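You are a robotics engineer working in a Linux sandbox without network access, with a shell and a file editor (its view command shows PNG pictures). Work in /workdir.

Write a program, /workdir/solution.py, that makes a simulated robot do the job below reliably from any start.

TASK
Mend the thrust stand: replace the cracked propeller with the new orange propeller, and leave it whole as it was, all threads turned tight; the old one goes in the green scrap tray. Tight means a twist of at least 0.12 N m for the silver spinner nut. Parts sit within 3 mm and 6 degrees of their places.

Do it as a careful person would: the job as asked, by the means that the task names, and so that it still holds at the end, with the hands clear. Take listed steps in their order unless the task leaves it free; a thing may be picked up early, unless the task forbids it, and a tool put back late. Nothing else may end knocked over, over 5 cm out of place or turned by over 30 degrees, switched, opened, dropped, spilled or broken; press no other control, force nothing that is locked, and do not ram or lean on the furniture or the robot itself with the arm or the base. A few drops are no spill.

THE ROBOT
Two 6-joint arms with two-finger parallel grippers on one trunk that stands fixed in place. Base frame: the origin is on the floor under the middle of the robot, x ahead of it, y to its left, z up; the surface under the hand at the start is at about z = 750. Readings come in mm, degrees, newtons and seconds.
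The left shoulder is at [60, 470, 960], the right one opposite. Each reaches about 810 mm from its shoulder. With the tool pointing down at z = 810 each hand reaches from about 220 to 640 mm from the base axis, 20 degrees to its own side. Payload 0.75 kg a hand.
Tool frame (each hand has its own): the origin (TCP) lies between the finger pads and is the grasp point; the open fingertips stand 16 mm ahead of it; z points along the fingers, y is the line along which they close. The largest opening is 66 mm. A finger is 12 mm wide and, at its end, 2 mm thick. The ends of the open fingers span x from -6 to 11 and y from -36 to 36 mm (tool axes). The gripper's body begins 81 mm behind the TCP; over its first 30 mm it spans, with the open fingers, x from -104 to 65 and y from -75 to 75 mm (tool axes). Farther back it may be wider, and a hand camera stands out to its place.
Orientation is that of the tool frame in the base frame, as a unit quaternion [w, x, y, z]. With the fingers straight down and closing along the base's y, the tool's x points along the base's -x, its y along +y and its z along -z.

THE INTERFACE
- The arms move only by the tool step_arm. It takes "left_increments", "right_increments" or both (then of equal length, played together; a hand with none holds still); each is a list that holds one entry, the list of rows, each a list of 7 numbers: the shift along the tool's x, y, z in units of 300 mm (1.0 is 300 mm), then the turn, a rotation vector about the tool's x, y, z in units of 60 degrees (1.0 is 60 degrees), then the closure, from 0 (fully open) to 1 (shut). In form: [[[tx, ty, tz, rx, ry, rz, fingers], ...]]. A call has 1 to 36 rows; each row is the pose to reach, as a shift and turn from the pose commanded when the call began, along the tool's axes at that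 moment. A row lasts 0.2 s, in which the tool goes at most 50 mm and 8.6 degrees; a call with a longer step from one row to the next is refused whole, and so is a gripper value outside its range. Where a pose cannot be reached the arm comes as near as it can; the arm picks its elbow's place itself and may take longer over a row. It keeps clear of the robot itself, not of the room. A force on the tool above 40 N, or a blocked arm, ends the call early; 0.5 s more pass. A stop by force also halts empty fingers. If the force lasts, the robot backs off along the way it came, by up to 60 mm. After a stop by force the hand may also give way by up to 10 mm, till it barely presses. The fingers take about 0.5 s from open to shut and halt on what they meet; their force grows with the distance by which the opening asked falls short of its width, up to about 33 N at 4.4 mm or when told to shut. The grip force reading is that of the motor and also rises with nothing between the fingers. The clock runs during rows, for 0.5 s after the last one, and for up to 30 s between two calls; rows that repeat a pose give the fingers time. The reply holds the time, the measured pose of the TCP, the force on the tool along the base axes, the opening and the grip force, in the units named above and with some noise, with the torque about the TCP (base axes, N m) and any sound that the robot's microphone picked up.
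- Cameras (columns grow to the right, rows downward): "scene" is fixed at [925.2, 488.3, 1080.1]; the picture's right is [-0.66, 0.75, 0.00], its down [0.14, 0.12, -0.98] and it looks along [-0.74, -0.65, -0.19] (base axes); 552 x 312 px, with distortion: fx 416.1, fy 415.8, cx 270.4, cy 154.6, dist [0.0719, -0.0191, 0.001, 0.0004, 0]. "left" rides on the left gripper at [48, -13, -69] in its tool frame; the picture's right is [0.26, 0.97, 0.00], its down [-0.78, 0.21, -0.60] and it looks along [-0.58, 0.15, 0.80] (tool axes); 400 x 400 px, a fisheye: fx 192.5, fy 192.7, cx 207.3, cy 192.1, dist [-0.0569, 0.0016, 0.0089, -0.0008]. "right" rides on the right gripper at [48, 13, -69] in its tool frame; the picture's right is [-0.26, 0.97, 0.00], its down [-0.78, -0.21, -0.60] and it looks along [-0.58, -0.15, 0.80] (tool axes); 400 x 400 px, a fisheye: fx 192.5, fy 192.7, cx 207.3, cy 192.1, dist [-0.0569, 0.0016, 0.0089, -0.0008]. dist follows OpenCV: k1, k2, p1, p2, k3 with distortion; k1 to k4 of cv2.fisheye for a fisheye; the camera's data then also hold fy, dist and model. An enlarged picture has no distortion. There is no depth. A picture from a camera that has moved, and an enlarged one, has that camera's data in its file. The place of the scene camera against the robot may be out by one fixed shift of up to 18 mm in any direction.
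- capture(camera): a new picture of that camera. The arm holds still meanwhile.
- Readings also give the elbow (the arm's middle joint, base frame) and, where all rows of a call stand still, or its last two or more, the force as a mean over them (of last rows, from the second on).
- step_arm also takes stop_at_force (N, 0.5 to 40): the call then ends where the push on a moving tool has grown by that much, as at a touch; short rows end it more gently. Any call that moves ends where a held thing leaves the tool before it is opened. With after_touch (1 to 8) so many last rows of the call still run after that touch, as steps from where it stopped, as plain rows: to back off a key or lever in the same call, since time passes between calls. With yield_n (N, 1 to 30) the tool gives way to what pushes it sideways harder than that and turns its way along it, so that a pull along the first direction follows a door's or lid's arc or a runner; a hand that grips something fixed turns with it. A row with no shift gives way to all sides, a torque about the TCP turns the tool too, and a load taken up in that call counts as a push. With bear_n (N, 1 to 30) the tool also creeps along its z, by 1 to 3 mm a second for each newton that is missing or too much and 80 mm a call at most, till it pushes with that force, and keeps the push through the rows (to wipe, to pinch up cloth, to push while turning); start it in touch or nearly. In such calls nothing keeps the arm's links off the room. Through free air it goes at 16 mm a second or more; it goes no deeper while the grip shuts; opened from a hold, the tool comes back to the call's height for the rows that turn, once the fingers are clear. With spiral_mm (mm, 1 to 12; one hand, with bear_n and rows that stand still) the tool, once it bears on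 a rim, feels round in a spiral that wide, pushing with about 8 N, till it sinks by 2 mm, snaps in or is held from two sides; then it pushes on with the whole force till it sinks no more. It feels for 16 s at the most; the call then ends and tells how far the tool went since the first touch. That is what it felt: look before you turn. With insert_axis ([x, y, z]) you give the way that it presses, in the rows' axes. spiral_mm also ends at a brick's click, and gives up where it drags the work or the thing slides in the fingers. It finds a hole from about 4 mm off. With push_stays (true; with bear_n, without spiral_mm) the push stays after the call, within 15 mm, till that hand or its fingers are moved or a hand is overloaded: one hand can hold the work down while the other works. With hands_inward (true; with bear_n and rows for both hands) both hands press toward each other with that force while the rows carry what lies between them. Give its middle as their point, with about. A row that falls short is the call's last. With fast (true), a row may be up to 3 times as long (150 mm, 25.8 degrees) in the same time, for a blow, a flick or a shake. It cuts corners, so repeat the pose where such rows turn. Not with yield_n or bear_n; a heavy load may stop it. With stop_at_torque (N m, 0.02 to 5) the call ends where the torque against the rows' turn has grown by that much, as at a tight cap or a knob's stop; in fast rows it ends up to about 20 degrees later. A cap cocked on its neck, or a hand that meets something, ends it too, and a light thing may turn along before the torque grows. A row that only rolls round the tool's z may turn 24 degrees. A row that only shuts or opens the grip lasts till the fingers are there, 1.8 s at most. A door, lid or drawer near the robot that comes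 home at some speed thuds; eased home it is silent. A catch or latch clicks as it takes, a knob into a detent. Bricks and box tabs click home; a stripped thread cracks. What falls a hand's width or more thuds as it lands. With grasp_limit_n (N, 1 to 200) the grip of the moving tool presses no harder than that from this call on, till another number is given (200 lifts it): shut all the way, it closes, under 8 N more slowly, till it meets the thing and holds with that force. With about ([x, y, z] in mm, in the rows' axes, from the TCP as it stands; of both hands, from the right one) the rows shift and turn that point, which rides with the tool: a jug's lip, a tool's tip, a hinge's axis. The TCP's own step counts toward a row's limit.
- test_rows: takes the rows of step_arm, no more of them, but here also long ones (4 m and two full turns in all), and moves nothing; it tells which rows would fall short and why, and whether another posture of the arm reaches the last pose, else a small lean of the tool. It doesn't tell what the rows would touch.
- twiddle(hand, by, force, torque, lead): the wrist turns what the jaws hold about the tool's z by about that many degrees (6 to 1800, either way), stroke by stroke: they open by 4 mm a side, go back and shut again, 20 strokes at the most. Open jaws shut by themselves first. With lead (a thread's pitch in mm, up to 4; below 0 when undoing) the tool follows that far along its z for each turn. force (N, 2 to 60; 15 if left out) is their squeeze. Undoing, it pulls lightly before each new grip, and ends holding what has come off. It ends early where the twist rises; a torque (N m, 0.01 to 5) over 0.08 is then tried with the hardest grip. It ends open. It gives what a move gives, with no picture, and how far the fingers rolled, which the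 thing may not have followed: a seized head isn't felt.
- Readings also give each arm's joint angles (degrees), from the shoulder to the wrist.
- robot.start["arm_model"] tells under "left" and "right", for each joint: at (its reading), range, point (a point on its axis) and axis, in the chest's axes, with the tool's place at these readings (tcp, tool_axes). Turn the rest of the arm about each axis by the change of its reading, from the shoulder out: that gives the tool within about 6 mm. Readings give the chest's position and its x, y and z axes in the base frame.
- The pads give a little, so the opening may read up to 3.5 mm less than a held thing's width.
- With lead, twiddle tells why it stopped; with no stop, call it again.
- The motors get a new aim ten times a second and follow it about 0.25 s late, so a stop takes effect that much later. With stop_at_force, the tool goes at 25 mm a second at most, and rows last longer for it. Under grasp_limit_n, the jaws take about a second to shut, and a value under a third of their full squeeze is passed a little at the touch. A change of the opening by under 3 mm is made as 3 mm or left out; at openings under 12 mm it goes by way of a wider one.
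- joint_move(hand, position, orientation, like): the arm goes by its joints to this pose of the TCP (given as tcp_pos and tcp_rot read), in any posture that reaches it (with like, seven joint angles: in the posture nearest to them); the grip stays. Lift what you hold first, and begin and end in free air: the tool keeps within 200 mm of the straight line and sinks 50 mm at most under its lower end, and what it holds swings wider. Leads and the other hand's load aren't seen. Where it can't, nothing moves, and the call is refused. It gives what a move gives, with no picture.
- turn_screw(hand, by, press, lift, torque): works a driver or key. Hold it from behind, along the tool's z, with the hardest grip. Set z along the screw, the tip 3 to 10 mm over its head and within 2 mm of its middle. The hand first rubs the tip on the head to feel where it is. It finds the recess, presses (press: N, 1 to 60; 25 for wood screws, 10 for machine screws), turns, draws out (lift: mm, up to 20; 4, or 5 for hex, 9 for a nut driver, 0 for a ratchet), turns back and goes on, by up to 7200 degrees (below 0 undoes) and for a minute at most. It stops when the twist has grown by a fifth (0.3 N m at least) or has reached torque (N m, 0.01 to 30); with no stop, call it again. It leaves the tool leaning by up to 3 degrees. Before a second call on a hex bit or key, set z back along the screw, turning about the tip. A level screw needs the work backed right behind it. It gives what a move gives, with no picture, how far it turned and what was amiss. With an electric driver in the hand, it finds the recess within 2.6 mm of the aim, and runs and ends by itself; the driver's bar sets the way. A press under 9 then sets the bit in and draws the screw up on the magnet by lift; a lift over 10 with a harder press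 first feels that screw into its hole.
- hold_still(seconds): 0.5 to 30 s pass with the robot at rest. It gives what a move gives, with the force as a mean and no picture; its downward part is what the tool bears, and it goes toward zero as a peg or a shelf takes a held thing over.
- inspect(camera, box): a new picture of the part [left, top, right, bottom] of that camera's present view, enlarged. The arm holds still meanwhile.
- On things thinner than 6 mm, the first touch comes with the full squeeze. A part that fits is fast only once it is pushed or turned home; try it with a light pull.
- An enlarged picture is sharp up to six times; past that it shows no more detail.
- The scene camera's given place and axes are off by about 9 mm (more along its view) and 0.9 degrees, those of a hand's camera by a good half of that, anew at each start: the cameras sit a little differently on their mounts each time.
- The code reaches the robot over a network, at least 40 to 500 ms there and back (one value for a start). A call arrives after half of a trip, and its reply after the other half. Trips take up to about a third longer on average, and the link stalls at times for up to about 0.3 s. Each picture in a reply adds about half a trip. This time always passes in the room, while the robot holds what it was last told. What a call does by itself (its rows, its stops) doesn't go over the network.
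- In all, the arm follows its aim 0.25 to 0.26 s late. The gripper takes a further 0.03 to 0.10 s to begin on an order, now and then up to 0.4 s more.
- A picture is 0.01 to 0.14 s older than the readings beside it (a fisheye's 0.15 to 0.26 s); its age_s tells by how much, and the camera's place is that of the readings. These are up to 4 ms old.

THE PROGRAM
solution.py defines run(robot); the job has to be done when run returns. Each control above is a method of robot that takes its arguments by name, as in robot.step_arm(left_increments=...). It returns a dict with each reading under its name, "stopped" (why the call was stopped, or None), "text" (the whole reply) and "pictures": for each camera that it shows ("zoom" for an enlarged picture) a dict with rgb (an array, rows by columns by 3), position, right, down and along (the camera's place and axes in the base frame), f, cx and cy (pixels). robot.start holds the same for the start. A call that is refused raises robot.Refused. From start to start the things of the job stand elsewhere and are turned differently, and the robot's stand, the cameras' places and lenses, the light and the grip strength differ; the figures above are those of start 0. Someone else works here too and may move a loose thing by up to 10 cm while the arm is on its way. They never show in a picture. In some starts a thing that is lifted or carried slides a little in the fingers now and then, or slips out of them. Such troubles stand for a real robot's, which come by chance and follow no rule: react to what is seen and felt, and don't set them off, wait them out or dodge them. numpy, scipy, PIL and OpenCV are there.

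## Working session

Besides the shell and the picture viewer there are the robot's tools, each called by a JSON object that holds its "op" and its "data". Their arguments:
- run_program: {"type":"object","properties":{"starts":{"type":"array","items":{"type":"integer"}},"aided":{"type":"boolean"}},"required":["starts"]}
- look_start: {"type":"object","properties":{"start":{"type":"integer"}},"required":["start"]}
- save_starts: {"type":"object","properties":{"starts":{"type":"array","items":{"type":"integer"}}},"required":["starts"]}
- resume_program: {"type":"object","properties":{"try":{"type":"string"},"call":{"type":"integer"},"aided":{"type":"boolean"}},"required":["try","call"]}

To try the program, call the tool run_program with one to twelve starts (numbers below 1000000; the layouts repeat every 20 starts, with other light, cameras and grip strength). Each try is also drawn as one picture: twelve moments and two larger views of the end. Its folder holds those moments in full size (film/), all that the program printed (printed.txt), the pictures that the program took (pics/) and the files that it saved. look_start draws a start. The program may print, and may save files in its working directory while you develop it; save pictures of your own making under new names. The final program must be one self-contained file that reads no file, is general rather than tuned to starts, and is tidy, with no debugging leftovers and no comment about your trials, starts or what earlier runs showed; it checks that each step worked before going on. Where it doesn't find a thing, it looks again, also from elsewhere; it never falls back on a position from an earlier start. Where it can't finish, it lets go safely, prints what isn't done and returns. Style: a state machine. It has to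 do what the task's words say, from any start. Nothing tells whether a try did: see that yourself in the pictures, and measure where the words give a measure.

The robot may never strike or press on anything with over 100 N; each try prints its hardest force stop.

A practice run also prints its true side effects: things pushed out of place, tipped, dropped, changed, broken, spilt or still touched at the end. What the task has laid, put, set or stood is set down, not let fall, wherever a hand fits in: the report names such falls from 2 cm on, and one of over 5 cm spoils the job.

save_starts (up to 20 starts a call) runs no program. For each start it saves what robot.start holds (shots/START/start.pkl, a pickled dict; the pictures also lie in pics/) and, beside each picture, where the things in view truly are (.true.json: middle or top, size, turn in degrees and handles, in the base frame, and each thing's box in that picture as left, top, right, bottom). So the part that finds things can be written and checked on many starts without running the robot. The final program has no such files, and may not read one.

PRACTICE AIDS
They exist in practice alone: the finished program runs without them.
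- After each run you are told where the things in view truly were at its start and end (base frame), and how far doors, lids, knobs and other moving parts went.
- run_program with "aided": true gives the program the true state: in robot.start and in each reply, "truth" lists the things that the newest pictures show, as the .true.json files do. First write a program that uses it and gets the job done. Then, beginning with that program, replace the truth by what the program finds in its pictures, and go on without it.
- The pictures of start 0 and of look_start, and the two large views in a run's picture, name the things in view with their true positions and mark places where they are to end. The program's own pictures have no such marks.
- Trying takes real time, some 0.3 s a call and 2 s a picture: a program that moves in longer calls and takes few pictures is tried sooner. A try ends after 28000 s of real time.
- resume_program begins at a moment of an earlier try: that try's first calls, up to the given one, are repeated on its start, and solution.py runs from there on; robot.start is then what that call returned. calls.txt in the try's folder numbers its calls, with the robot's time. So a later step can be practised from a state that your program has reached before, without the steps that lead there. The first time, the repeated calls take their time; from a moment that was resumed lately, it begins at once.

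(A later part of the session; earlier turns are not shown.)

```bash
    slopes = length(np.stack(np.gradient(colours, axis=(1, 2)), -1)).max(0)
    seen = cv2.erode(seen.astype(np.uint8), np.ones((7, 7), np.uint8)) > 0
    return np.percentile(slopes[seen], 99) if seen.mean() > 0.3 else 0.0
'''
open('src/c2_find.py','w').write(s)
E
cat > src/e_bench.py <<'E'


# ---------------------------------------------------------------- what is where

class Part:
    """A part, its place (stand, peg, bench, tray or hand) and its pose.

    On the stand and in a hand the pose is in their frame, elsewhere in the base frame.
    """

    def __init__(self, name, kind, place, pose):
        self.name, self.kind, self.place, self.pose = name, kind, place, pose


def level(pose, z):
    """The upright pose at this height that has the same place and heading."""
    return shift(pose[0, 3], pose[1, 3], z) @ turn(Z * heading(pose[:3, 0]))


def box_corners(pose, half, top):
    return apply(pose, [(x * half[0], y * half[1], z) for x in (-1, 1) for y in (-1, 1) for z in (0, top)])


def distances(pose):
    """A pose in the camera's frame, and the same somewhat nearer and farther."""
    return [shift(*pose[:3, 3] * share) @ pose for share in (-0.08, -0.04, 0, 0.04, 0.08)]


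class Bench:
    """Keeps track of the things by the hand cameras."""

    def __init__(self):
        self.stand = self.tray = self.peg = None
        self.nut = Part("spinner nut", "nut", "stand", shift(z=SEAT["nut"]))
        self.washer = Part("thrust washer", "washer", "stand", shift(z=SEAT["washer"]))
        self.old = Part("cracked propeller", "propeller", "stand", None)
        self.new = Part("new propeller", "propeller", "peg", None)
        self.parts = (self.nut, self.washer, self.old, self.new)
        self.cluttered = []

    def pose_of(self, part):
        return self.stand @ part.pose if part.place == "stand" else part.pose

    def obstacles(self, but=None):
        """The things that a hand has to keep clear of, as boxes (pose, half sizes, height)."""
        boxes = [(self.stand, PLATE_HALF, PLATE_TOP), (self.stand, (20, 50), 82), (self.stand, (12, 12), 135),
                 (shift(z=BENCH_Z), (TRUNK_FRONT, 900), 150)]
        boxes += [(pose, half, top) for pose, half, top in ((self.tray, TRAY_HALF, TRAY_RIM), (self.peg, (35, 25), 27))
                  if pose is not None and (but is None or but.place == "bench" or but.kind != "propeller")]
        for part in self.parts:
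            if part is not but and part.place != "hand" and part.pose is not None:
                half = (BLADE_SPAN, 11) if part.kind == "propeller" else (12, 12)
                boxes.append((self.pose_of(part), half, HEIGHT[part.kind]))
        return boxes + [(shift(*point), (15, 15), 30) for point in self.cluttered]

    def see_stand(self, arm):
        """Fit the stand to a picture. Its tilt and height correct the arm; the rest places the stand."""
        shape = stand_shape({part.kind: part.pose for part in self.parts if part.place == "stand"})
        points = np.vstack([box_corners(self.stand, PLATE_HALF, PLATE_TOP), apply(self.stand, [Z * 130])])
        for roughly in (False, True) if arm.oriented else (True,):
            view = arm.look(points, 25 if roughly else 8)
            expected = inverse(view.pose) @ self.stand
            if roughly:
                poses = [pose @ turn(Z * yaw) for pose in distances(expected) for yaw in (-6, -3, 0, 3, 6)]
                pose = search(view, poses, plate_outline, 60, 3)
                pose = fit(view, pose, plate_outline, (10, 10, 10, 5, 5, 5), (8, 6, 4, 3))[0]
                tilts = [shift(z=PLATE_TOP) @ turn((*tilt, 0)) @ shift(z=-PLATE_TOP) for tilt in grid(4, 0.4)]
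                pose = pick(view, pose, tilts, shape, 1.5)
                pose, share, count = fit(view, pose, shape, (10, 10, 10, 5, 5, 5), (4, 3, 2, 2))
            else:
                pose = search(view, [expected @ turn(Z * yaw) for yaw in (-3, 0, 3)], shape, 24, 2)
                pose, share, count = fit(view, pose, shape, (10, 10, 3, 1, 1, 5), (6, 4, 3, 2, 2))
            seen = view.pose @ pose
            stand = level(seen @ shift(z=SHAFT_TOP), BENCH_Z)
            note("see_stand", arm.side, roughly, share, count, "tilt", turn_of(seen)[:2], "z", seen[2, 3], "moved",
                 difference(stand, self.stand)[[0, 1, 5]])
            if share > 0.6 and count > 50 and lean_of(seen[:3, 2]) < (3 if arm.oriented else 10):
                arm.learn(view, stand @ inverse(pose))
                self.stand, arm.oriented = stand, True
                return True
        return False

    def see_tray(self, arm):
        view = arm.look()
        rough = match(view, "tray", self.tray[:3, 3], 130)[0]
        if rough is None:
            return False
        pose, share, count = fit(view, inverse(view.pose) @ rough, tray_outline, (10, 10, 4, 1, 1, 4), (5, 4, 3, 2))
        note("see_tray", share, count, untwist(view.pose @ pose))
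        if share < 0.6 or count < 30:
            return False
        self.tray = level(view.pose @ pose, BENCH_Z)
        return True

    def fit_part(self, view, part, pose, radius, leeway):
        """A part's pose (base frame), fitted within radius mm of this one; None if it isn't there."""
        expected, shape = inverse(view.pose) @ pose, OUTLINES[part.kind]
        pixels = radius * view.focal[0] / length(expected[:3, 3])
        rough = search(view, distances(expected), shape, max(pixels, 8), max(pixels / 20, 2))
        fitted, share, count = fit(view, rough, shape, leeway, (8, 6, 4, 3, 3))
        note("fit_part", part.name, part.place, share, count, untwist(inverse(expected) @ fitted))
        return view.pose @ fitted if share > 0.5 and count > 25 else None

    def see_part(self, arm, part, radius=15):
        """Fit a part that stands near its known place. Off the stand, its height corrects the arm."""
        pose = self.pose_of(part)
        view = arm.look(box_corners(pose, (10 + radius, 10 + radius), HEIGHT[part.kind]), 2)
        seen = self.fit_part(view, part, pose, radius, (10, 10, 5, 0.5, 0.5, 0.01))
        if seen is None:
            return None
        if part.kind == "propeller":
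            seen = along_blades(arm.look(), seen)
        if part.place != "stand":
            arm.learn(view, shift(z=pose[2, 3] - seen[2, 3]) @ view.pose)
            part.pose = level(seen, pose[2, 3])
        return seen

    def see_held(self, arm):
        """Fit the part in the fingers."""
        part = arm.held
        if abs(arm.opening - 2 * RADIUS[part.kind] + 1.5) > 4:
            return False
        view = arm.look(box_corners(arm.pose @ part.pose, (14, 14), HEIGHT[part.kind]), 2)
        view.screens = view.screens[:1]
        seen = self.fit_part(view, part, arm.pose @ part.pose, 6, (5, 5, 5, 2, 2, 0.01))
        if seen is None:
            return False
        if part.kind == "propeller":
            whole = arm.look()
            whole.screens = whole.screens[:1]
            seen = along_blades(whole, seen)
        part.pose = inverse(arm.pose) @ seen
        note("held", part.pose[:3, 3], "axis", part.pose[:3, 2], "x", part.pose[:3, 0])
        return True


# ---------------------------------------------------------------- how to hold a hand

TRAVEL_Z = BENCH_Z + 150
PART_OPENING = 44.0
LEANS = (0, 5, 10, 15, 20, 25, 30, 35, 40)
HAND = np.array([corner for side in (-1, 1) for rise in (0, 20, 45, 70)
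                 for corner in (finger_corners(PART_OPENING, side, rise)[k] for k in (0, 4))]
                + [(x, y, -81) for x in np.linspace(-104, 65, 7) for y in np.linspace(-75, 75, 7)]
                + [(x, y, -52) for x in (30, 70) for y in (-35, 0, 35)])


def pointing(bearing, lean):
    """Fingers down, with the camera's side of the hand toward a bearing and the hand leaning that way."""
    return turn(Z * (bearing - 180)) @ DOWN @ turn(Y * -lean)


def grasp(kind, bearing, lean=0, off_axis=TIP_X):
    """The hand's pose in a part's frame when the ends of its fingers hold the part."""
    height = (7.0 if kind == "nut" else 4.8) + 4 * np.sin(np.radians(abs(lean)))
    return shift(z=height) @ pointing(bearing, lean) @ shift(-off_axis, 0, 3 - TIP_Z)


def shoulder_bearing(arm, point):
    return heading(arm.chain.shoulder - point)


def clearance(points, boxes):
    nearest = np.inf
    for pose, half, top in boxes:
        local = apply(inverse(pose), points)
        outside = np.c_[np.abs(local[:, :2]) - half, local[:, 2] - top]
        nearest = min(nearest, length(np.maximum(outside, 0)).min())
    return nearest


def best_grasp(arm, kind, pose, bearings, lean, boxes=(), headroom=40):
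    """The cost and the bearing (in the part's frame) of the best way for an arm to hold a part at a pose."""
    spare, choices = arm.reach_test(), [(np.inf, None)]
    for bearing in bearings:
        hand = pose @ grasp(kind, bearing, lean)
        roll = abs(wrapped(heading(pose[:3, 0]) + bearing - shoulder_bearing(arm, pose[:3, 3])))
        reach = spare(shift(z=headroom) @ hand)
        room = clearance(apply(hand, HAND), boxes) if roll < 100 and reach > 6 else 0
        if room > 2:
            choices.append((roll / 10 + max(20 - reach, 0) + 2 * max(25 - room, 0), bearing))
    return min(choices, key=lambda choice: choice[0])


def within_reach(arm, pose):
    """The pose, drawn toward the shoulder as far as the arm needs."""
    spare, toward = arm.reach_test(), turn(Z * shoulder_bearing(arm, pose[:3, 3]))[:3, 0]
    while spare(pose) < 4:
        pose = shift(*toward) @ pose
    return pose


def viewpoint(arm, point, distance):
    """The most upright pose in which the hand's camera is that far over a point, clear of the fingers."""
    spare, bearing = arm.reach_test(), shoulder_bearing(arm, point)
    for lean in LEANS:
        pose = shift(*point) @ pointing(bearing, lean) @ shift(*(-arm.mount[:3, 3] - distance * Z + 0.1 * distance * X))
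        if spare(pose) > 10:
            break
    return within_reach(arm, pose)
E
cat > src/f_job.py <<'E'


# ---------------------------------------------------------------- the job

PITCH = 0.8
THREAD_LENGTH = 5.0
ALL_ROUND = np.arange(0, 360, 15)
ALONG_BLADES = (0, 180)
BESIDE_BLADES = (-30, -15, 0, 15, 30, 150, 165, 180, 195, 210)


class Job:
    """The state machine. Each state is a method that gives the name of the next."""

    def __init__(self, robot):
        self.robot = robot
        self.arms = [Arm(robot, side) for side in ("left", "right")]
        self.bench = Bench()
        self.blades = None

    # Going about

    def rest(self, arm):
        self.go(arm, shift(300, 380 * arm.outward, TRAVEL_Z + 70) @ DOWN)

    def go(self, arm, goal):
        """Up, across and down to a pose."""
        if min(arm.roll_room(-1), arm.roll_room(1)) < 60:
            arm.move(within_reach(arm, shift(z=max(TRAVEL_Z + TIP_Z - arm.pose[2, 3], 0)) @ arm.pose))
            arm.roll((arm.roll_room(1) - arm.roll_room(-1)) / 2)
        way = difference(goal, arm.pose)
        above = [within_reach(arm, shift(z=max(TRAVEL_Z + TIP_Z - pose[2, 3], 0)) @ pose) for pose in (arm.pose, goal)]
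        arm.move(*(above if length(way[:2]) > 30 or length(way[3:]) > 20 else []), goal)

    def travel(self, arm, goal):
        """Go to a pose, with the other arm out of the way."""
        other = self.arms[arm is self.arms[0]]
        if other.pose[1, 3] * other.outward < 330:
            self.rest(other)
        self.go(arm, goal)

    def nearest_arm(self, point):
        return min(self.arms, key=lambda arm: length(arm.chain.shoulder - point))

    def seek(self, name, point, finder, distance=260):
        """Look over a point, and then round it, till finder(view) gives something."""
        for offset in ((0, 0), (0, 110), (0, -110), (100, 0), (-60, 0), (60, 220), (60, -220)):
            target = np.array([point[0] + offset[0], point[1] + offset[1], BENCH_Z])
            arm = next((arm for arm in self.arms if arm.held), self.nearest_arm(target))
            self.travel(arm, viewpoint(arm, target, distance))
            found = finder(arm.look())
            if found is not None:
                return found
        raise Mishap(f"the {name} is not to be seen")

    def orient(self, arm):
        """Look down on the stand, to find it afresh and to correct the arm."""
        bench = self.bench
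        for distance in (250, 210, 290):
            self.travel(arm, viewpoint(arm, apply(bench.stand, Z * PLATE_TOP), distance))
            rough = match(arm.look(), "stand", bench.stand[:3, 3], 140)[0]
            if rough is not None:
                bench.stand = rough @ turn(Z * 180 * (rough[:3, 0] @ bench.stand[:3, 0] < 0))
                if bench.see_stand(arm) and bench.see_stand(arm):
                    return
        raise Mishap("the stand is not to be seen")

    def watch_stand(self, arm):
        if not self.bench.see_stand(arm):
            raise Mishap("the stand is not where it was")

    def find_part(self, part):
        """Find a loose part afresh."""
        bench = self.bench
        shunned = [(bench.stand[:3, 3], 60)]
        if part.kind == "propeller":
            other = bench.new if part is bench.old else bench.old
            shunned.append((bench.pose_of(other)[:3, 3], 50))
        z = part.pose[2, 3]
        part.pose = self.seek(part.name, part.pose[:3, 3], lambda view: match(
            view, part.kind, part.pose[:3, 3], 200, shunned)[0], 220)

    # Choosing

    def bearings(self, part, on_stand):
        if part.kind == "propeller":
            return ALONG_BLADES
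        return np.add(BESIDE_BLADES, heading(self.blades[:3, 0])) if on_stand else ALL_ROUND

    def plan(self, part, goals, to_stand):
        """The arm, the lean, and the bearings at both ends, that best take a part to one of the goals."""
        bench, choices = self.bench, []
        boxes, from_stand = bench.obstacles(part), part.place == "stand"
        for arm in self.arms:
            for lean in LEANS:
                cost, bearing = best_grasp(arm, part.kind, bench.pose_of(part), self.bearings(part, from_stand), lean,
                                           () if from_stand else boxes)
                for goal, extra in goals if np.isfinite(cost) else ():
                    ends = [bearing] if part.kind == "propeller" else self.bearings(part, to_stand)
                    end_cost, end = best_grasp(arm, part.kind, goal, ends, lean, () if to_stand else boxes)
                    if end is not None:
                        choices.append((cost + end_cost + extra + 1.5 * lean, arm, lean, bearing,
                                        goal @ turn(Z * (end - bearing))))
                if choices and min(choice[0] for choice in choices) < 1.5 * (lean + 5):
                    break
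        if not choices:
            raise Mishap(f"no hand can move the {part.name}")
        cost, arm, lean, bearing, goal = min(choices, key=lambda choice: choice[0])
        note("PLAN", part.name, arm.side, "cost", cost, "lean", lean, "bearing", bearing, "goal", untwist(goal))
        return arm, grasp(part.kind, bearing, lean), goal

    def free_spots(self, part):
        """Places on the bench beside the stand, each with a cost."""
        boxes, spots = self.bench.obstacles(part), []
        for x, y in grid(140, 20):
            spot = self.bench.stand @ shift(x, y)
            room = clearance(spot[None, :3, 3], boxes)
            if room > 40 and abs(x) >= 100 and abs(x) <= 120 and np.hypot(x, y) < 165:
                spots.append((spot, 0.1 * np.hypot(x, y) + 0.5 * max(55 - room, 0)))
        return spots

    # Handling a part

    def take(self, arm, part, hold):
        """Grip a part with the hand at this pose in its frame, and lift it clear."""
        bench, on_stand = self.bench, part.place == "stand"
        if not arm.oriented:
            self.orient(arm)
        arm.set_fingers(PART_OPENING)
        for height in (45, 0):
            goal = shift(z=height) @ bench.pose_of(part) @ hold
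            if height:
                self.travel(arm, within_reach(arm, goal))
            else:
                arm.move(goal, pace=12.0)
            if on_stand:
                self.watch_stand(arm)
            elif bench.see_part(arm, part, 20 if height else 6) is None:
                raise Mishap(f"the {part.name} is not where it was")
        if not arm.settle(bench.pose_of(part) @ hold, 0.9, 1.0) and length(arm.miss(bench.pose_of(part) @ hold)[:3]) > 2.5:
            raise Mishap(f"the hand does not get to the {part.name}")
        arm.set_fingers(0)
        arm.relax()
        was = part.place, part.pose
        arm.held, part.place, part.pose = part, "hand", inverse(arm.pose) @ bench.pose_of(part)
        rise = BENCH_Z + SHAFT_TOP - (arm.pose @ part.pose)[2, 3] + 5 if on_stand else 14
        if not (bench.see_held(arm) and (note("on stand?", untwist(inverse(bench.stand) @ arm.pose @ part.pose)) or arm.creep(rise, 3.0, 5.5))):
            arm.held, (part.place, part.pose) = None, was
            arm.set_fingers(PART_OPENING)
            return False
        return True

    def check_held(self, arm):
        if not self.bench.see_held(arm):
            raise Mishap(f"the {arm.held.name} is not in the fingers")

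    def let_go(self, arm, place, pose):
        part = arm.held
        arm.set_fingers(PART_OPENING)
        arm.held, part.place, part.pose = None, place, pose

    def put_down(self, arm, place, goal):
        """Lower the held part till it bears on the bench or the tray's floor, and let go."""
        part = arm.held
        hand = goal @ inverse(part.pose)
        arm.move(shift(z=10) @ hand, pace=20.0)
        arm.settle(shift(z=10) @ hand, 2.0, 3.0)
        if arm.creep(-26, 2.5, 4.0):
            raise Mishap(f"nothing bears the {part.name}")
        self.let_go(arm, place, level(arm.pose @ part.pose, goal[2, 3]))
        arm.move(shift(z=35) @ arm.pose, pace=12.0)
        if self.bench.see_part(arm, part, 10) is None:
            raise Mishap(f"the {part.name} does not stand where it was put")

    def park(self, part):
        arm, hold, goal = self.plan(part, self.free_spots(part), False)
        if not self.take(arm, part, hold):
            return False
        self.travel(arm, within_reach(arm, shift(z=110) @ goal @ inverse(part.pose)))
        self.check_held(arm)
        note("clutter", clutter(arm.look(box_corners(goal, (30, 30), 0), 2), goal[:3, 3]))
        self.put_down(arm, "bench", goal)
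        return True

    def mount(self, part, seat):
        """Put a part over the shaft and lower it to a height on the stand."""
        bench = self.bench
        self.find_part(part)
        goals = [(bench.stand @ shift(z=seat) @ turn(Z * yaw), 0) for yaw in (
            heading(self.blades[:3, 0]) + np.array(ALONG_BLADES) if part.kind == "propeller" else [0])]
        arm, hold, goal = self.plan(part, goals, True)
        yaw = heading((inverse(bench.stand) @ goal)[:3, 0])
        if not self.take(arm, part, hold):
            raise Mishap(f"the {part.name} could not be lifted")

        def above_tip(gap, offset=(0, 0)):
            return bench.stand @ shift(*offset, SHAFT_TOP + gap) @ turn(Z * yaw) @ inverse(part.pose)

        def depth():
            return SHAFT_TOP - (inverse(bench.stand) @ arm.pose @ part.pose)[2, 3]

        self.travel(arm, within_reach(arm, above_tip(38)))
        self.watch_stand(arm)
        for offset in ((0, 0), (0, 0), (0.8, 0), (-0.8, 0), (0, 0.8), (0, -0.8)):
            self.check_held(arm)
            arm.move(above_tip(6), pace=10.0)
            self.watch_stand(arm)
            arm.settle(above_tip(2.0, offset), 0.45, 1.2, 25)
            arm.creep(-8, 1.5, 3.0)
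            note("MOUNT", part.name, offset, "depth", depth(), untwist(inverse(bench.stand) @ arm.pose @ part.pose))
            if depth() > 1.8:
                break
            arm.creep(6, 3.0)
        else:
            raise Mishap(f"the {part.name} does not go over the shaft")
        arm.creep(seat - SHAFT_TOP + depth() - 6, 2.5, 4.0)
        note("SEAT", seat, untwist(inverse(bench.stand) @ arm.pose @ part.pose))
        self.let_go(arm, "stand", shift(z=seat) @ turn(Z * yaw))
        self.watch_stand(arm)
        seen = bench.see_part(arm, part, 5)
        note("SEATED", None if seen is None else untwist(inverse(bench.stand) @ seen))
        return arm

    def stroke(self, arm, sign, pace=22.0, **options):
        """Wind the wrist back, grip the nut and turn it as far as the wrist goes."""
        bench, nut = self.bench, self.bench.nut
        arm.roll(-sign * arm.roll_room(-sign))
        self.watch_stand(arm)
        bearing = heading((inverse(bench.stand) @ arm.pose)[:3, 0])
        arm.settle(bench.stand @ shift(z=nut.pose[2, 3]) @ grasp("nut", bearing, 0, 0), 0.8, 1.0)
        arm.set_fingers(0)
        room, by = arm.roll_room(sign), 0
        stopped = arm.roll(sign * room, sign * room / 360 * PITCH, pace, **options)
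        by = room - arm.roll_room(sign)
        note("STROKE", sign, by, stopped, "torque", arm.torque, "lead", arm.lead()[5], arm.opening)
        arm.set_fingers(PART_OPENING)
        z = np.clip(nut.pose[2, 3] - sign * by / 360 * PITCH, SEAT["nut"], SEAT["nut"] + THREAD_LENGTH)
        nut.pose = shift(z=z)
        seen = bench.see_part(arm, nut, 5)
        note("nut seen", z, None if seen is None else untwist(inverse(bench.stand) @ seen))
        return by, stopped

    def straddle_nut(self):
        """Bring the open fingers of the nearer arm down on both sides of the nut."""
        bench = self.bench
        arm = self.nearest_arm(bench.stand[:3, 3])
        if not arm.oriented:
            self.orient(arm)
        arm.set_fingers(PART_OPENING)
        hold = grasp("nut", shoulder_bearing(arm, bench.stand[:3, 3]) - heading(bench.stand[:3, 0]), 0, 0)
        self.travel(arm, within_reach(arm, bench.stand @ shift(z=bench.nut.pose[2, 3] + 36) @ hold))
        self.watch_stand(arm)
        arm.move(bench.stand @ shift(z=bench.nut.pose[2, 3]) @ hold, pace=12.0)
        return arm

    # The states

    def survey(self):
        bench = self.bench
        for arm in self.arms:
            if not arm.calibrate():
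                note("CALIBRATION FAILED")
        middle = np.array([400, 0, BENCH_Z])

        def stand_in(view):
            choices, shunned = [(None, 0, None)], []
            for _ in range(2):
                blades = match(view, "propeller", middle + Z * SEAT["propeller"], 300, shunned)[0]
                if blades is not None:
                    choices.append((*match(view, "stand", level(blades, BENCH_Z)[:3, 3], 25), blades))
                    shunned.append((blades[:3, 3], 70))
            plate, _, blades = max(choices, key=lambda choice: choice[1] * (choice[0] is not None))
            return None if plate is None else (plate, heading(blades[:3, 0]) - heading(plate[:3, 0]))

        bench.stand, yaw = self.seek("stand", middle, stand_in, 330)
        bench.old.pose = shift(z=SEAT["propeller"]) @ turn(Z * yaw)
        arm = self.nearest_arm(bench.stand[:3, 3])
        self.orient(arm)
        view = arm.look()
        bench.old.pose = self.blades = inverse(bench.stand) @ along_blades(view, bench.pose_of(bench.old))
        note("BLADES", untwist(self.blades))
        middle = bench.stand[:3, 3]
        bench.tray = self.seek("tray", middle, lambda view: match(view, "tray", middle, 400)[0])
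        bench.new.pose = self.seek("new propeller", middle, lambda view: match(
            view, "propeller", middle + Z * PEG_SEAT, 400, [(middle, 100)])[0])
        bench.peg = level(bench.new.pose, BENCH_Z)
        return "unscrew"

    def unscrew(self):
        arm = self.straddle_nut()
        turned = 0
        while turned < 360 * (THREAD_LENGTH / PITCH + 0.8):
            turned += self.stroke(arm, -1)[0]
        arm.roll(arm.roll_room(1) / 2)
        return "park_nut"

    def park_nut(self):
        return "park_washer" if self.park(self.bench.nut) else "unscrew"

    def park_washer(self):
        if not self.park(self.bench.washer):
            raise Mishap("the washer does not come off")
        return "scrap"

    def scrap(self):
        bench, part = self.bench, self.bench.old

        def goals():
            return [(bench.tray @ shift(z=TRAY_FLOOR) @ turn(Z * yaw), 0) for yaw in ALONG_BLADES]
        arm, hold, goal = self.plan(part, goals(), False)
        if not self.take(arm, part, hold):
            raise Mishap("the old propeller does not come off")
        self.travel(arm, within_reach(arm, shift(z=130) @ goal @ inverse(part.pose)))
        self.check_held(arm)
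        if not bench.see_tray(arm):
            raise Mishap("the tray is not to be seen")
        goal = max((g for g, _ in goals()), key=lambda g: g[:3, 0] @ goal[:3, 0])
        self.put_down(arm, "tray", goal)
        return "fit_propeller"

    def fit_propeller(self):
        self.mount(self.bench.new, SEAT["propeller"])
        return "fit_washer"

    def fit_washer(self):
        self.mount(self.bench.washer, SEAT["washer"])
        return "fit_nut"

    def fit_nut(self):
        self.mount(self.bench.nut, SEAT["nut"] + THREAD_LENGTH)
        return "tighten"

    def tighten(self):
        arm = self.straddle_nut()
        for k in range(10):
            by, stopped = self.stroke(arm, 1, 10.0, stop_at_torque=0.2)
            self.robot.inspect(camera="scene", box=self.box())
            if stopped and by < 250 and k > 4:
                break
        return "clear"

    def box(self):
        u, v = View(self.robot.start["pictures"]["scene"]).pixels(apply(self.bench.stand, Z * 105))
        u, v = np.clip(u, 47, 505), np.clip(v, 27, 285)
        return [int(a) for a in (u - 46, v - 26, u + 46, v + 26)]

    def clear(self):
        for arm in self.arms:
            self.rest(arm)
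        return None


def run(robot):
    job = Job(robot)
    state = "survey"
    while state:
        note("=====", state)
        state = getattr(job, state)()
E
sed -i 's/^PEG_SEAT = 18.0/PEG_SEAT = 18.0\nTRUNK_FRONT = 150.0/' src/c_shapes.py
cat > src/dev.py <<'E'


# ---- development only
import pickle as _pickle, traceback as _tb
_OUT=[]
def note(*a):
    _OUT.append(' '.join(np.array2string(x,precision=2,suppress_small=True,max_line_width=250) if isinstance(x,np.ndarray) else '%.2f'%x if isinstance(x,(float,np.floating)) else str(x) for x in a))
_SHORT={'new orange propeller':'new','blue thrust washer':'washer','silver spinner nut':'nut','cracked propeller':'old','thrust stand':'stand','propeller peg':'peg','green scrap tray':'tray'}
class _Rec:
    def __init__(s,r):
        s._r=r; s.start=r.start; s.Refused=r.Refused; s.calls=[]; s.old={}; s._t(r.start)
    def _t(s,rep):
        tr={_SHORT[t['name']]:(*[int(c) for c in t['centre']],int(t['yaw']),t['tilt']) for t in rep.get('truth') or [] if 'centre' in t and t['name'] in _SHORT}
        ch={k:v for k,v in tr.items() if s.old.get(k)!=v}; s.old.update(tr)
        if ch: note('    T#%d'%len(s.calls),*[f'{k}:{v}' for k,v in ch.items()])
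    def __getattr__(s,n):
        def f(**k):
            try: rep=getattr(s._r,n)(**k)
            except s.Refused as e:
                s.calls.append((n,k,('refused',str(e)))); note('REFUSED',n,str(e)); raise
            s.calls.append((n,k,rep)); s._t(rep)
            extra=[l for l in rep['text'].split('\n') if not any(w in l.split(':')[0] for w in ('time_s','mean force','_tcp_','_force','_torque','_opening','_joint angles','_elbow','joints allow','chest ','times; it has','taken','truth'))]
            if n=='step_arm' and (extra or rep.get('stopped')):
                h='left' if 'left_increments' in k else 'right'
                note('!#%d'%len(s.calls),rep.get('stopped'),extra,rep.get(h+'_tcp_pos'),'F',rep.get(h+'_force'),'open',rep.get(h+'_opening'))
            if rep.get('pictures') and n!='step_arm': note('    #%d'%len(s.calls),n,k.get('camera'))
            return rep
        return f
_main=run
def run(robot):
    r=_Rec(robot)
    try: _main(r)
    except Exception:
        note(_tb.format_exc()); print(_tb.format_exc()[-300:])
    finally:
        _pickle.dump((r.start,r.calls),open('log.pkl','wb')); open('notes.txt','w').write('\n'.join(_OUT)+'\n')
E
cat > build.sh <<'E'
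#!/bin/bash
cd /workdir/src; cat a_geom.py b_view.py c_shapes.py c2_find.py d_arm.py e_bench.py f_job.py "$@" dev.py > ../solution.py; cd ..; python3 -c "import solution"
E
./build.sh
```

```text
(no output)
```

{"op": "run_program", "data": {"starts": [7], "aided": true}}

```text
start 7: the program ran to its end; ended at 246 s after 179 calls; force stops 0; side effects: none; picture: runs/011_start7/film.png
truly, at the start (base frame, mm): new orange propeller middle [327.0, 176.0, 772.0], turned 24.0 degrees; blue thrust washer middle [325.0, 30.0, 848.0], turned -90.0 degrees; silver spinner nut middle [325.0, 30.0, 867.0], turned -90.0 degrees; cracked propeller middle [325.0, 30.0, 839.0], turned -90.0 degrees; green scrap tray top [346.0, -190.0, 754.0], turned -89.0 degrees; propeller peg middle [327.0, 176.0, 763.0], turned -66.0 degrees; thrust stand middle [325.0, 30.0, 806.0], turned -90.0 degrees; green scrap tray middle [346.0, -190.0, 761.0], turned -89.0 degrees; red propeller nut middle [586.0, -179.0, 947.0], turned -90.0 degrees; motor bell middle [586.0, -179.0, 925.0], turned to 0.0 degrees (shut 0.0, open 360.0); roll stick middle [295.0, 402.0, 816.0], turned to -0.0 degrees (shut -25.0, open 25.0); long-nose pliers middle [595.0, -205.0, 759.0], turned -85.0 degrees; pliers handle middle [612.0, -189.0, 759.0], turned to -0.0 degrees (shut 0.0, open 35.0); transmitter power button middle [295.0, 450.0, 792.0], slid to -0.0 (shut 0.0, open 2.0); radio transmitter middle [317.0, 450.0, 771.0], turned -90.0 degrees; blue spudger middle [652.0, -143.0, 757.0], turned -106.0 degrees
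truly, at the end (base frame, mm): new orange propeller middle [327.0, 176.0, 772.0], turned 24.0 degrees; blue thrust washer middle [449.0, 124.0, 754.0], turned -85.0 degrees; silver spinner nut middle [445.0, 42.0, 764.0], turned 47.0 degrees; cracked propeller middle [325.0, 30.0, 839.0], turned -93.0 degrees; green scrap tray top [346.0, -190.0, 754.0], turned -89.0 degrees; thrust stand middle [325.0, 30.0, 806.0], turned -90.0 degrees; roll stick middle [295.0, 402.0, 816.0], turned to -0.0 degrees (shut -25.0, open 25.0); propeller peg middle [327.0, 176.0, 763.0], turned -66.0 degrees; throttle stick middle [283.0, 498.0, 813.0], turned to -25.0 degrees (shut -25.0, open 25.0); radio transmitter middle [317.0, 450.0, 771.0], turned -90.0 degrees; arming switch middle [350.0, 519.0, 806.0], turned to -25.0 degrees (shut -25.0, open 25.0); green scrap tray middle [346.0, -190.0, 761.0], turned -89.0 degrees; motor bell middle [586.0, -179.0, 925.0], turned to 0.0 degrees (shut 0.0, open 360.0); red propeller nut middle [586.0, -179.0, 947.0], turned -90.0 degrees; long-nose pliers middle [595.0, -205.0, 759.0], turned -85.0 degrees; bench scale middle [550.0, 520.0, 761.0], turned -90.0 degrees
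truly, parts that move: motor bell turns from 0 (shut) to 360 (open) degrees: 0 at the start, 0 to 0 on the way, 0 at the end; roll stick turns from -25 (shut) to 25 (open) degrees: -0 at the start, -0 to -0 on the way, -0 at the end; pliers handle turns from 0 (shut) to 35 (open) degrees: -0 at the start, -0 to -0 on the way, -0 at the end; transmitter power button slides from 0 (shut) to 2 (open) mm: -0 at the start, -0 to -0 on the way, -0 at the end; throttle stick turns from -25 (shut) to 25 (open) degrees: -25 at the start, -25 to -25 on the way, -25 at the end; arming switch turns from -25 (shut) to 25 (open) degrees: -25 at the start, -25 to -25 on the way, -25 at the end; tare button slides from 0 (shut) to 2 (open) mm: -0 at the start, -0 to -0 on the way, -0 at the end; motor bell turns from 0 (shut) to 360 (open) degrees: 0 at the start, 0 to 0 on the way, 0 at the end
ile "solution.py", line 1429, in run
    try: _main(r)
         ~~~~~^^^
  File "solution.py", line 1397, in run
    state = getattr(job, state)()
  File "solution.py", line 1351, in scrap
    raise Mishap("the old propeller does not come off")
<run_path>.Mishap: the old propeller does not come off
```

```bash
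cd /workdir && grep -v "settle\|    #" runs/011_start7/notes.txt | cut -c1-190 | awk 'NR<42 || NR>72' | head -130
```

```text
    T#0 new:(327, 176, 772, 24, 0) washer:(325, 30, 848, -90, 0) nut:(325, 30, 867, -90, 0) old:(325, 30, 839, -90, 0) peg:(327, 176, 763, -66, 0) stand:(325, 30, 806, -90, 0) tray:(346, -19
===== survey
calibrate left 1.00 72 [-3.47  0.83  1.53 -0.01 -0.02 -0.4 ]
calibrate right 1.00 72 [-3.38 -0.36  3.24 -0.02 -0.27 -0.38]
match propeller [328.  30. 835.   0.   0.  87.] 0.53
match stand [325.  18. 750.   0.   0.  -3.] 0.49
match propeller [337. 102. 835.   0.   0.  21.] 0.43
match stand [331.  78. 750.   0.   0.  -6.] 0.17
match stand [337.  39. 750.   0.   0.  -3.] 0.53
see_stand left True 0.91 126 tilt [ 2.   -2.96] z 748.97 moved [-5.09 -4.95  0.09]
see_stand left False 0.93 122 tilt [0.37 0.15] z 749.46 moved [ 1.36 -0.9   0.13]
BLADES [ 0.    0.   85.    0.    0.   90.08]
match tray [ 399.27 -146.84  750.      0.      0.    -69.  ] 0.36
match propeller [345.27 180.16 768.     0.     0.    21.  ] 0.78
===== unscrew
see_stand left False 0.84 159 tilt [-0.13  0.03] z 749.79 moved [-1.03  0.03  0.15]
see_stand left False 0.78 152 tilt [-0.12  0.3 ] z 750.78 moved [-1.42 -0.26  0.05]
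    T#28 nut:(325, 30, 868, -140, 0)
STROKE -1 329.31 None torque 0.11 lead 0.70 21.20
fit_part spinner nut stand 0.72 102 [ 0.33 -0.61  1.18 -0.87 -0.29  0.  ]
nut seen 103.73 [  0.33  -0.61 104.91  -0.87  -0.29   0.  ]
see_stand left False 0.77 151 tilt [-0.08  0.01] z 749.99 moved [-0.19 -0.12 -0.04]
    T#35 nut:(325, 30, 868, -141, 0)
    T#36 nut:(325, 30, 869, -175, 0)
STROKE -1 329.03 None torque 0.11 lead 0.42 22.30
fit_part spinner nut stand 0.74 103 [ 0.56 -0.35  1.1  -0.47 -0.29 -0.  ]
nut seen 104.46 [  0.56  -0.35 105.56  -0.47  -0.29  -0.  ]
see_stand left False 0.76 152 tilt [-0.11 -0.13] z 749.99 moved [ 0.07 -0.31 -0.02]
    T#44 nut:(325, 30, 869, 154, 0)
STROKE -1 328.73 None torque 0.10 lead 0.35 23.00
fit_part spinner nut stand 0.87 123 [ 0.39  0.07  1.2  -0.2  -0.25  0.  ]
nut seen 105.19 [  0.39   0.07 106.4   -0.2   -0.25   0.  ]
see_stand left False 0.79 157 tilt [0.14 0.08] z 749.84 moved [-0.28  0.07 -0.  ]
    T#50 nut:(325, 30, 870, 127, 0)
STROKE -1 328.97 None torque 0.14 lead 0.32 21.20
    T#51 nut:(325, 30, 870, 128, 0)
fit_part spinner nut stand 0.67 94 [ 1.   -0.47  1.14 -1.18 -0.43  0.  ]
nut seen 105.92 [  1.    -0.47 107.06  -1.18  -0.43   0.  ]
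see_stand left False 0.79 157 tilt [ 0.02 -0.03] z 749.90 moved [ 0.16  0.15 -0.  ]
    T#57 nut:(325, 30, 870, 127, 0)
    T#58 nut:(325, 30, 871, 95, 0)
    T#105 nut:(325, 31, 879, 2, 1)
  creep 8.00 [-0.02 -0.91  1.61] [ 1.1 -2.  -3.9]
    T#106 nut:(444, 42, 870, 47, 1)
fit_part spinner nut hand 0.76 74 [-0.77 -0.26  0.37 -0.05  0.12  0.  ]
held [ 3.19  0.36 18.31] axis [-0.02  0.   -1.  ] x [-0.5   0.86  0.01]
clutter 0.04
    T#109 nut:(444, 45, 769, 47, 1)
    T#110 nut:(443, 46, 771, 47, 1)
    T#111 nut:(445, 44, 769, 47, 1)
    T#112 nut:(443, 45, 770, 47, 1)
    T#113 nut:(444, 43, 771, 47, 1)
    T#114 nut:(445, 42, 773, 47, 1)
  creep -2.36 [-1.2   1.11 -4.05] [-5.3  6.1  3.1]
    T#116 nut:(445, 42, 764, 47, 0)
fit_part spinner nut bench 0.56 77 [ 0.01 -0.35  0.76 -0.27  0.07  0.  ]
===== park_washer
PLAN thrust washer left cost 18.25 lean 0 bearing 120.08 goal [457.06 127.12 750.     0.     0.    -2.71]
see_stand left False 0.85 212 tilt [-0.06  0.1 ] z 749.04 moved [-0.36 -0.16 -0.02]
see_stand left False 0.80 194 tilt [ 0.06 -0.13] z 750.20 moved [0.09 0.13 0.02]
    T#136 washer:(325, 31, 848, -89, 0)
    T#138 washer:(325, 31, 849, -89, 0)
fit_part thrust washer hand 0.90 57 [ 0.09  0.84  0.63  0.09  0.33 -0.  ]
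held [ 3.27  0.98 16.78] axis [-0.    0.01 -1.  ] x [-0.5   0.86  0.01]
on stand? [ 0.09  0.84 94.63  0.09  0.33 -0.  ]
    T#139 washer:(324, 30, 850, -85, 0)
  creep 2.75 [ 0.45 -0.51  1.01] [ 0.   0.4 -4.8]
    T#140 washer:(324, 30, 851, -85, 0)
  creep 5.50 [ 0.53 -0.37  2.62] [ 2.1 -1.7 -5.7]
    T#141 washer:(324, 30, 853, -85, 0)
  creep 8.25 [ 0.65 -0.36  3.57] [ 1.9 -2.1 -5.2]
    T#142 washer:(324, 30, 856, -85, 0)
  creep 11.00 [ 0.6  -0.39  3.23] [ 2.1 -1.3 -6.7]
    T#143 washer:(324, 30, 859, -85, 0)
  creep 13.75 [ 0.6  -0.43  3.27] [ 1.6 -2.2 -5.8]
    T#144 washer:(324, 30, 862, -85, 0)
  creep 16.50 [ 0.69 -0.62  3.23] [ 1.2 -2.2 -5.7]
    T#145 washer:(324, 31, 866, -85, 0)
  creep 19.25 [ 1.16 -1.14  1.99] [ 0.7 -1.1 -4.9]
    T#146 washer:(324, 32, 868, -85, 1)
  creep 22.00 [ 1.44 -2.17  3.14] [-0.3  0.7 -5.4]
    T#147 washer:(451, 123, 867, -85, 1)
fit_part thrust washer hand 0.97 61 [ 0.4  -0.68 -0.61 -0.23 -0.14  0.  ]
held [ 2.49  0.98 17.4 ] axis [ 0.    0.01 -1.  ] x [-0.5   0.86  0.  ]
clutter 0.03
    T#150 washer:(448, 124, 764, -85, 0)
    T#151 washer:(447, 125, 759, -85, 0)
  creep -2.36 [ 1.01 -1.03  2.03] [-2.5  3.1  1.7]
    T#152 washer:(448, 125, 758, -85, 0)
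  creep -4.73 [ 0.62 -0.65  0.97] [-0.6  1.6  2. ]
    T#153 washer:(448, 125, 756, -85, 0)
  creep -7.09 [ 0.63 -0.67  0.8 ] [-2.   1.   2.1]
    T#154 washer:(448, 125, 755, -85, 0)
  creep -9.45 [ 0.38 -0.38 -0.16] [-1.1  2.1  6.6]
    T#155 washer:(448, 124, 754, -85, 0)
  creep -11.82 [-0.05 -0.09 -2.52] [ 1.2 -1.   8.8]
    T#156 washer:(449, 124, 754, -85, 0)
  creep -14.18 [-0.87  0.41 -4.88] [ 1.5 -1.8 11.9]
fit_part thrust washer bench 0.94 87 [-0.05 -0.41  0.27 -0.09  0.09  0.  ]
===== scrap
PLAN cracked propeller right cost 12.53 lean 0 bearing 180 goal [ 399.27 -146.84  754.      0.      0.    111.  ]
match stand [326.32  20.71 750.     0.     0.    -3.  ] 0.46
see_stand right True 0.87 219 tilt [-2.39  0.56] z 748.05 moved [0.88 2.23 0.11]
see_stand right False 0.92 232 tilt [ 0.18 -0.23] z 749.82 moved [-0.23  0.29  0.07]
see_stand right False 0.86 200 tilt [-0.3  -0.37] z 748.46 moved [-0.42 -1.39  0.05]
see_stand right False 0.84 179 tilt [ 0.1  -0.14] z 751.50 moved [ 0.47  0.2  -0.1 ]
    T#172 old:(325, 30, 840, -93, 0)
fit_part cracked propeller hand 0.75 40 [ 0.1  -0.2   0.43 -0.12  0.34  0.  ]
held [ 0.88  1.57 14.74] axis [-0. -0. -1.] x [-1.   -0.06  0.  ]
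on stand? [ 0.2   0.1  85.43 -0.36  0.16 86.5 ]
    T#176 old:(325, 30, 840, -93, 1)
  creep 2.82 [ 0.17 -0.07  2.89] [ 6.6 11.3  3.9]
    T#177 old:(325, 30, 840, -93, 0)
  creep 5.64 [0.27 0.13 5.71] [ 3.6  6.9 -0.4]
    T#178 old:(325, 30, 840, -93, 1)
    T#179 old:(325, 30, 839, -93, 0)
Traceback (most recent call last):
  File "solution.py", line 1429, in run
    try: _main(r)
         ~~~~~^^^
  File "solution.py", line 1397, in run
    state = getattr(job, state)()
  File "solution.py", line 1351, in scrap
    raise Mishap("the old propeller does not come off")
<run_path>.Mishap: the old propeller does not come off
```

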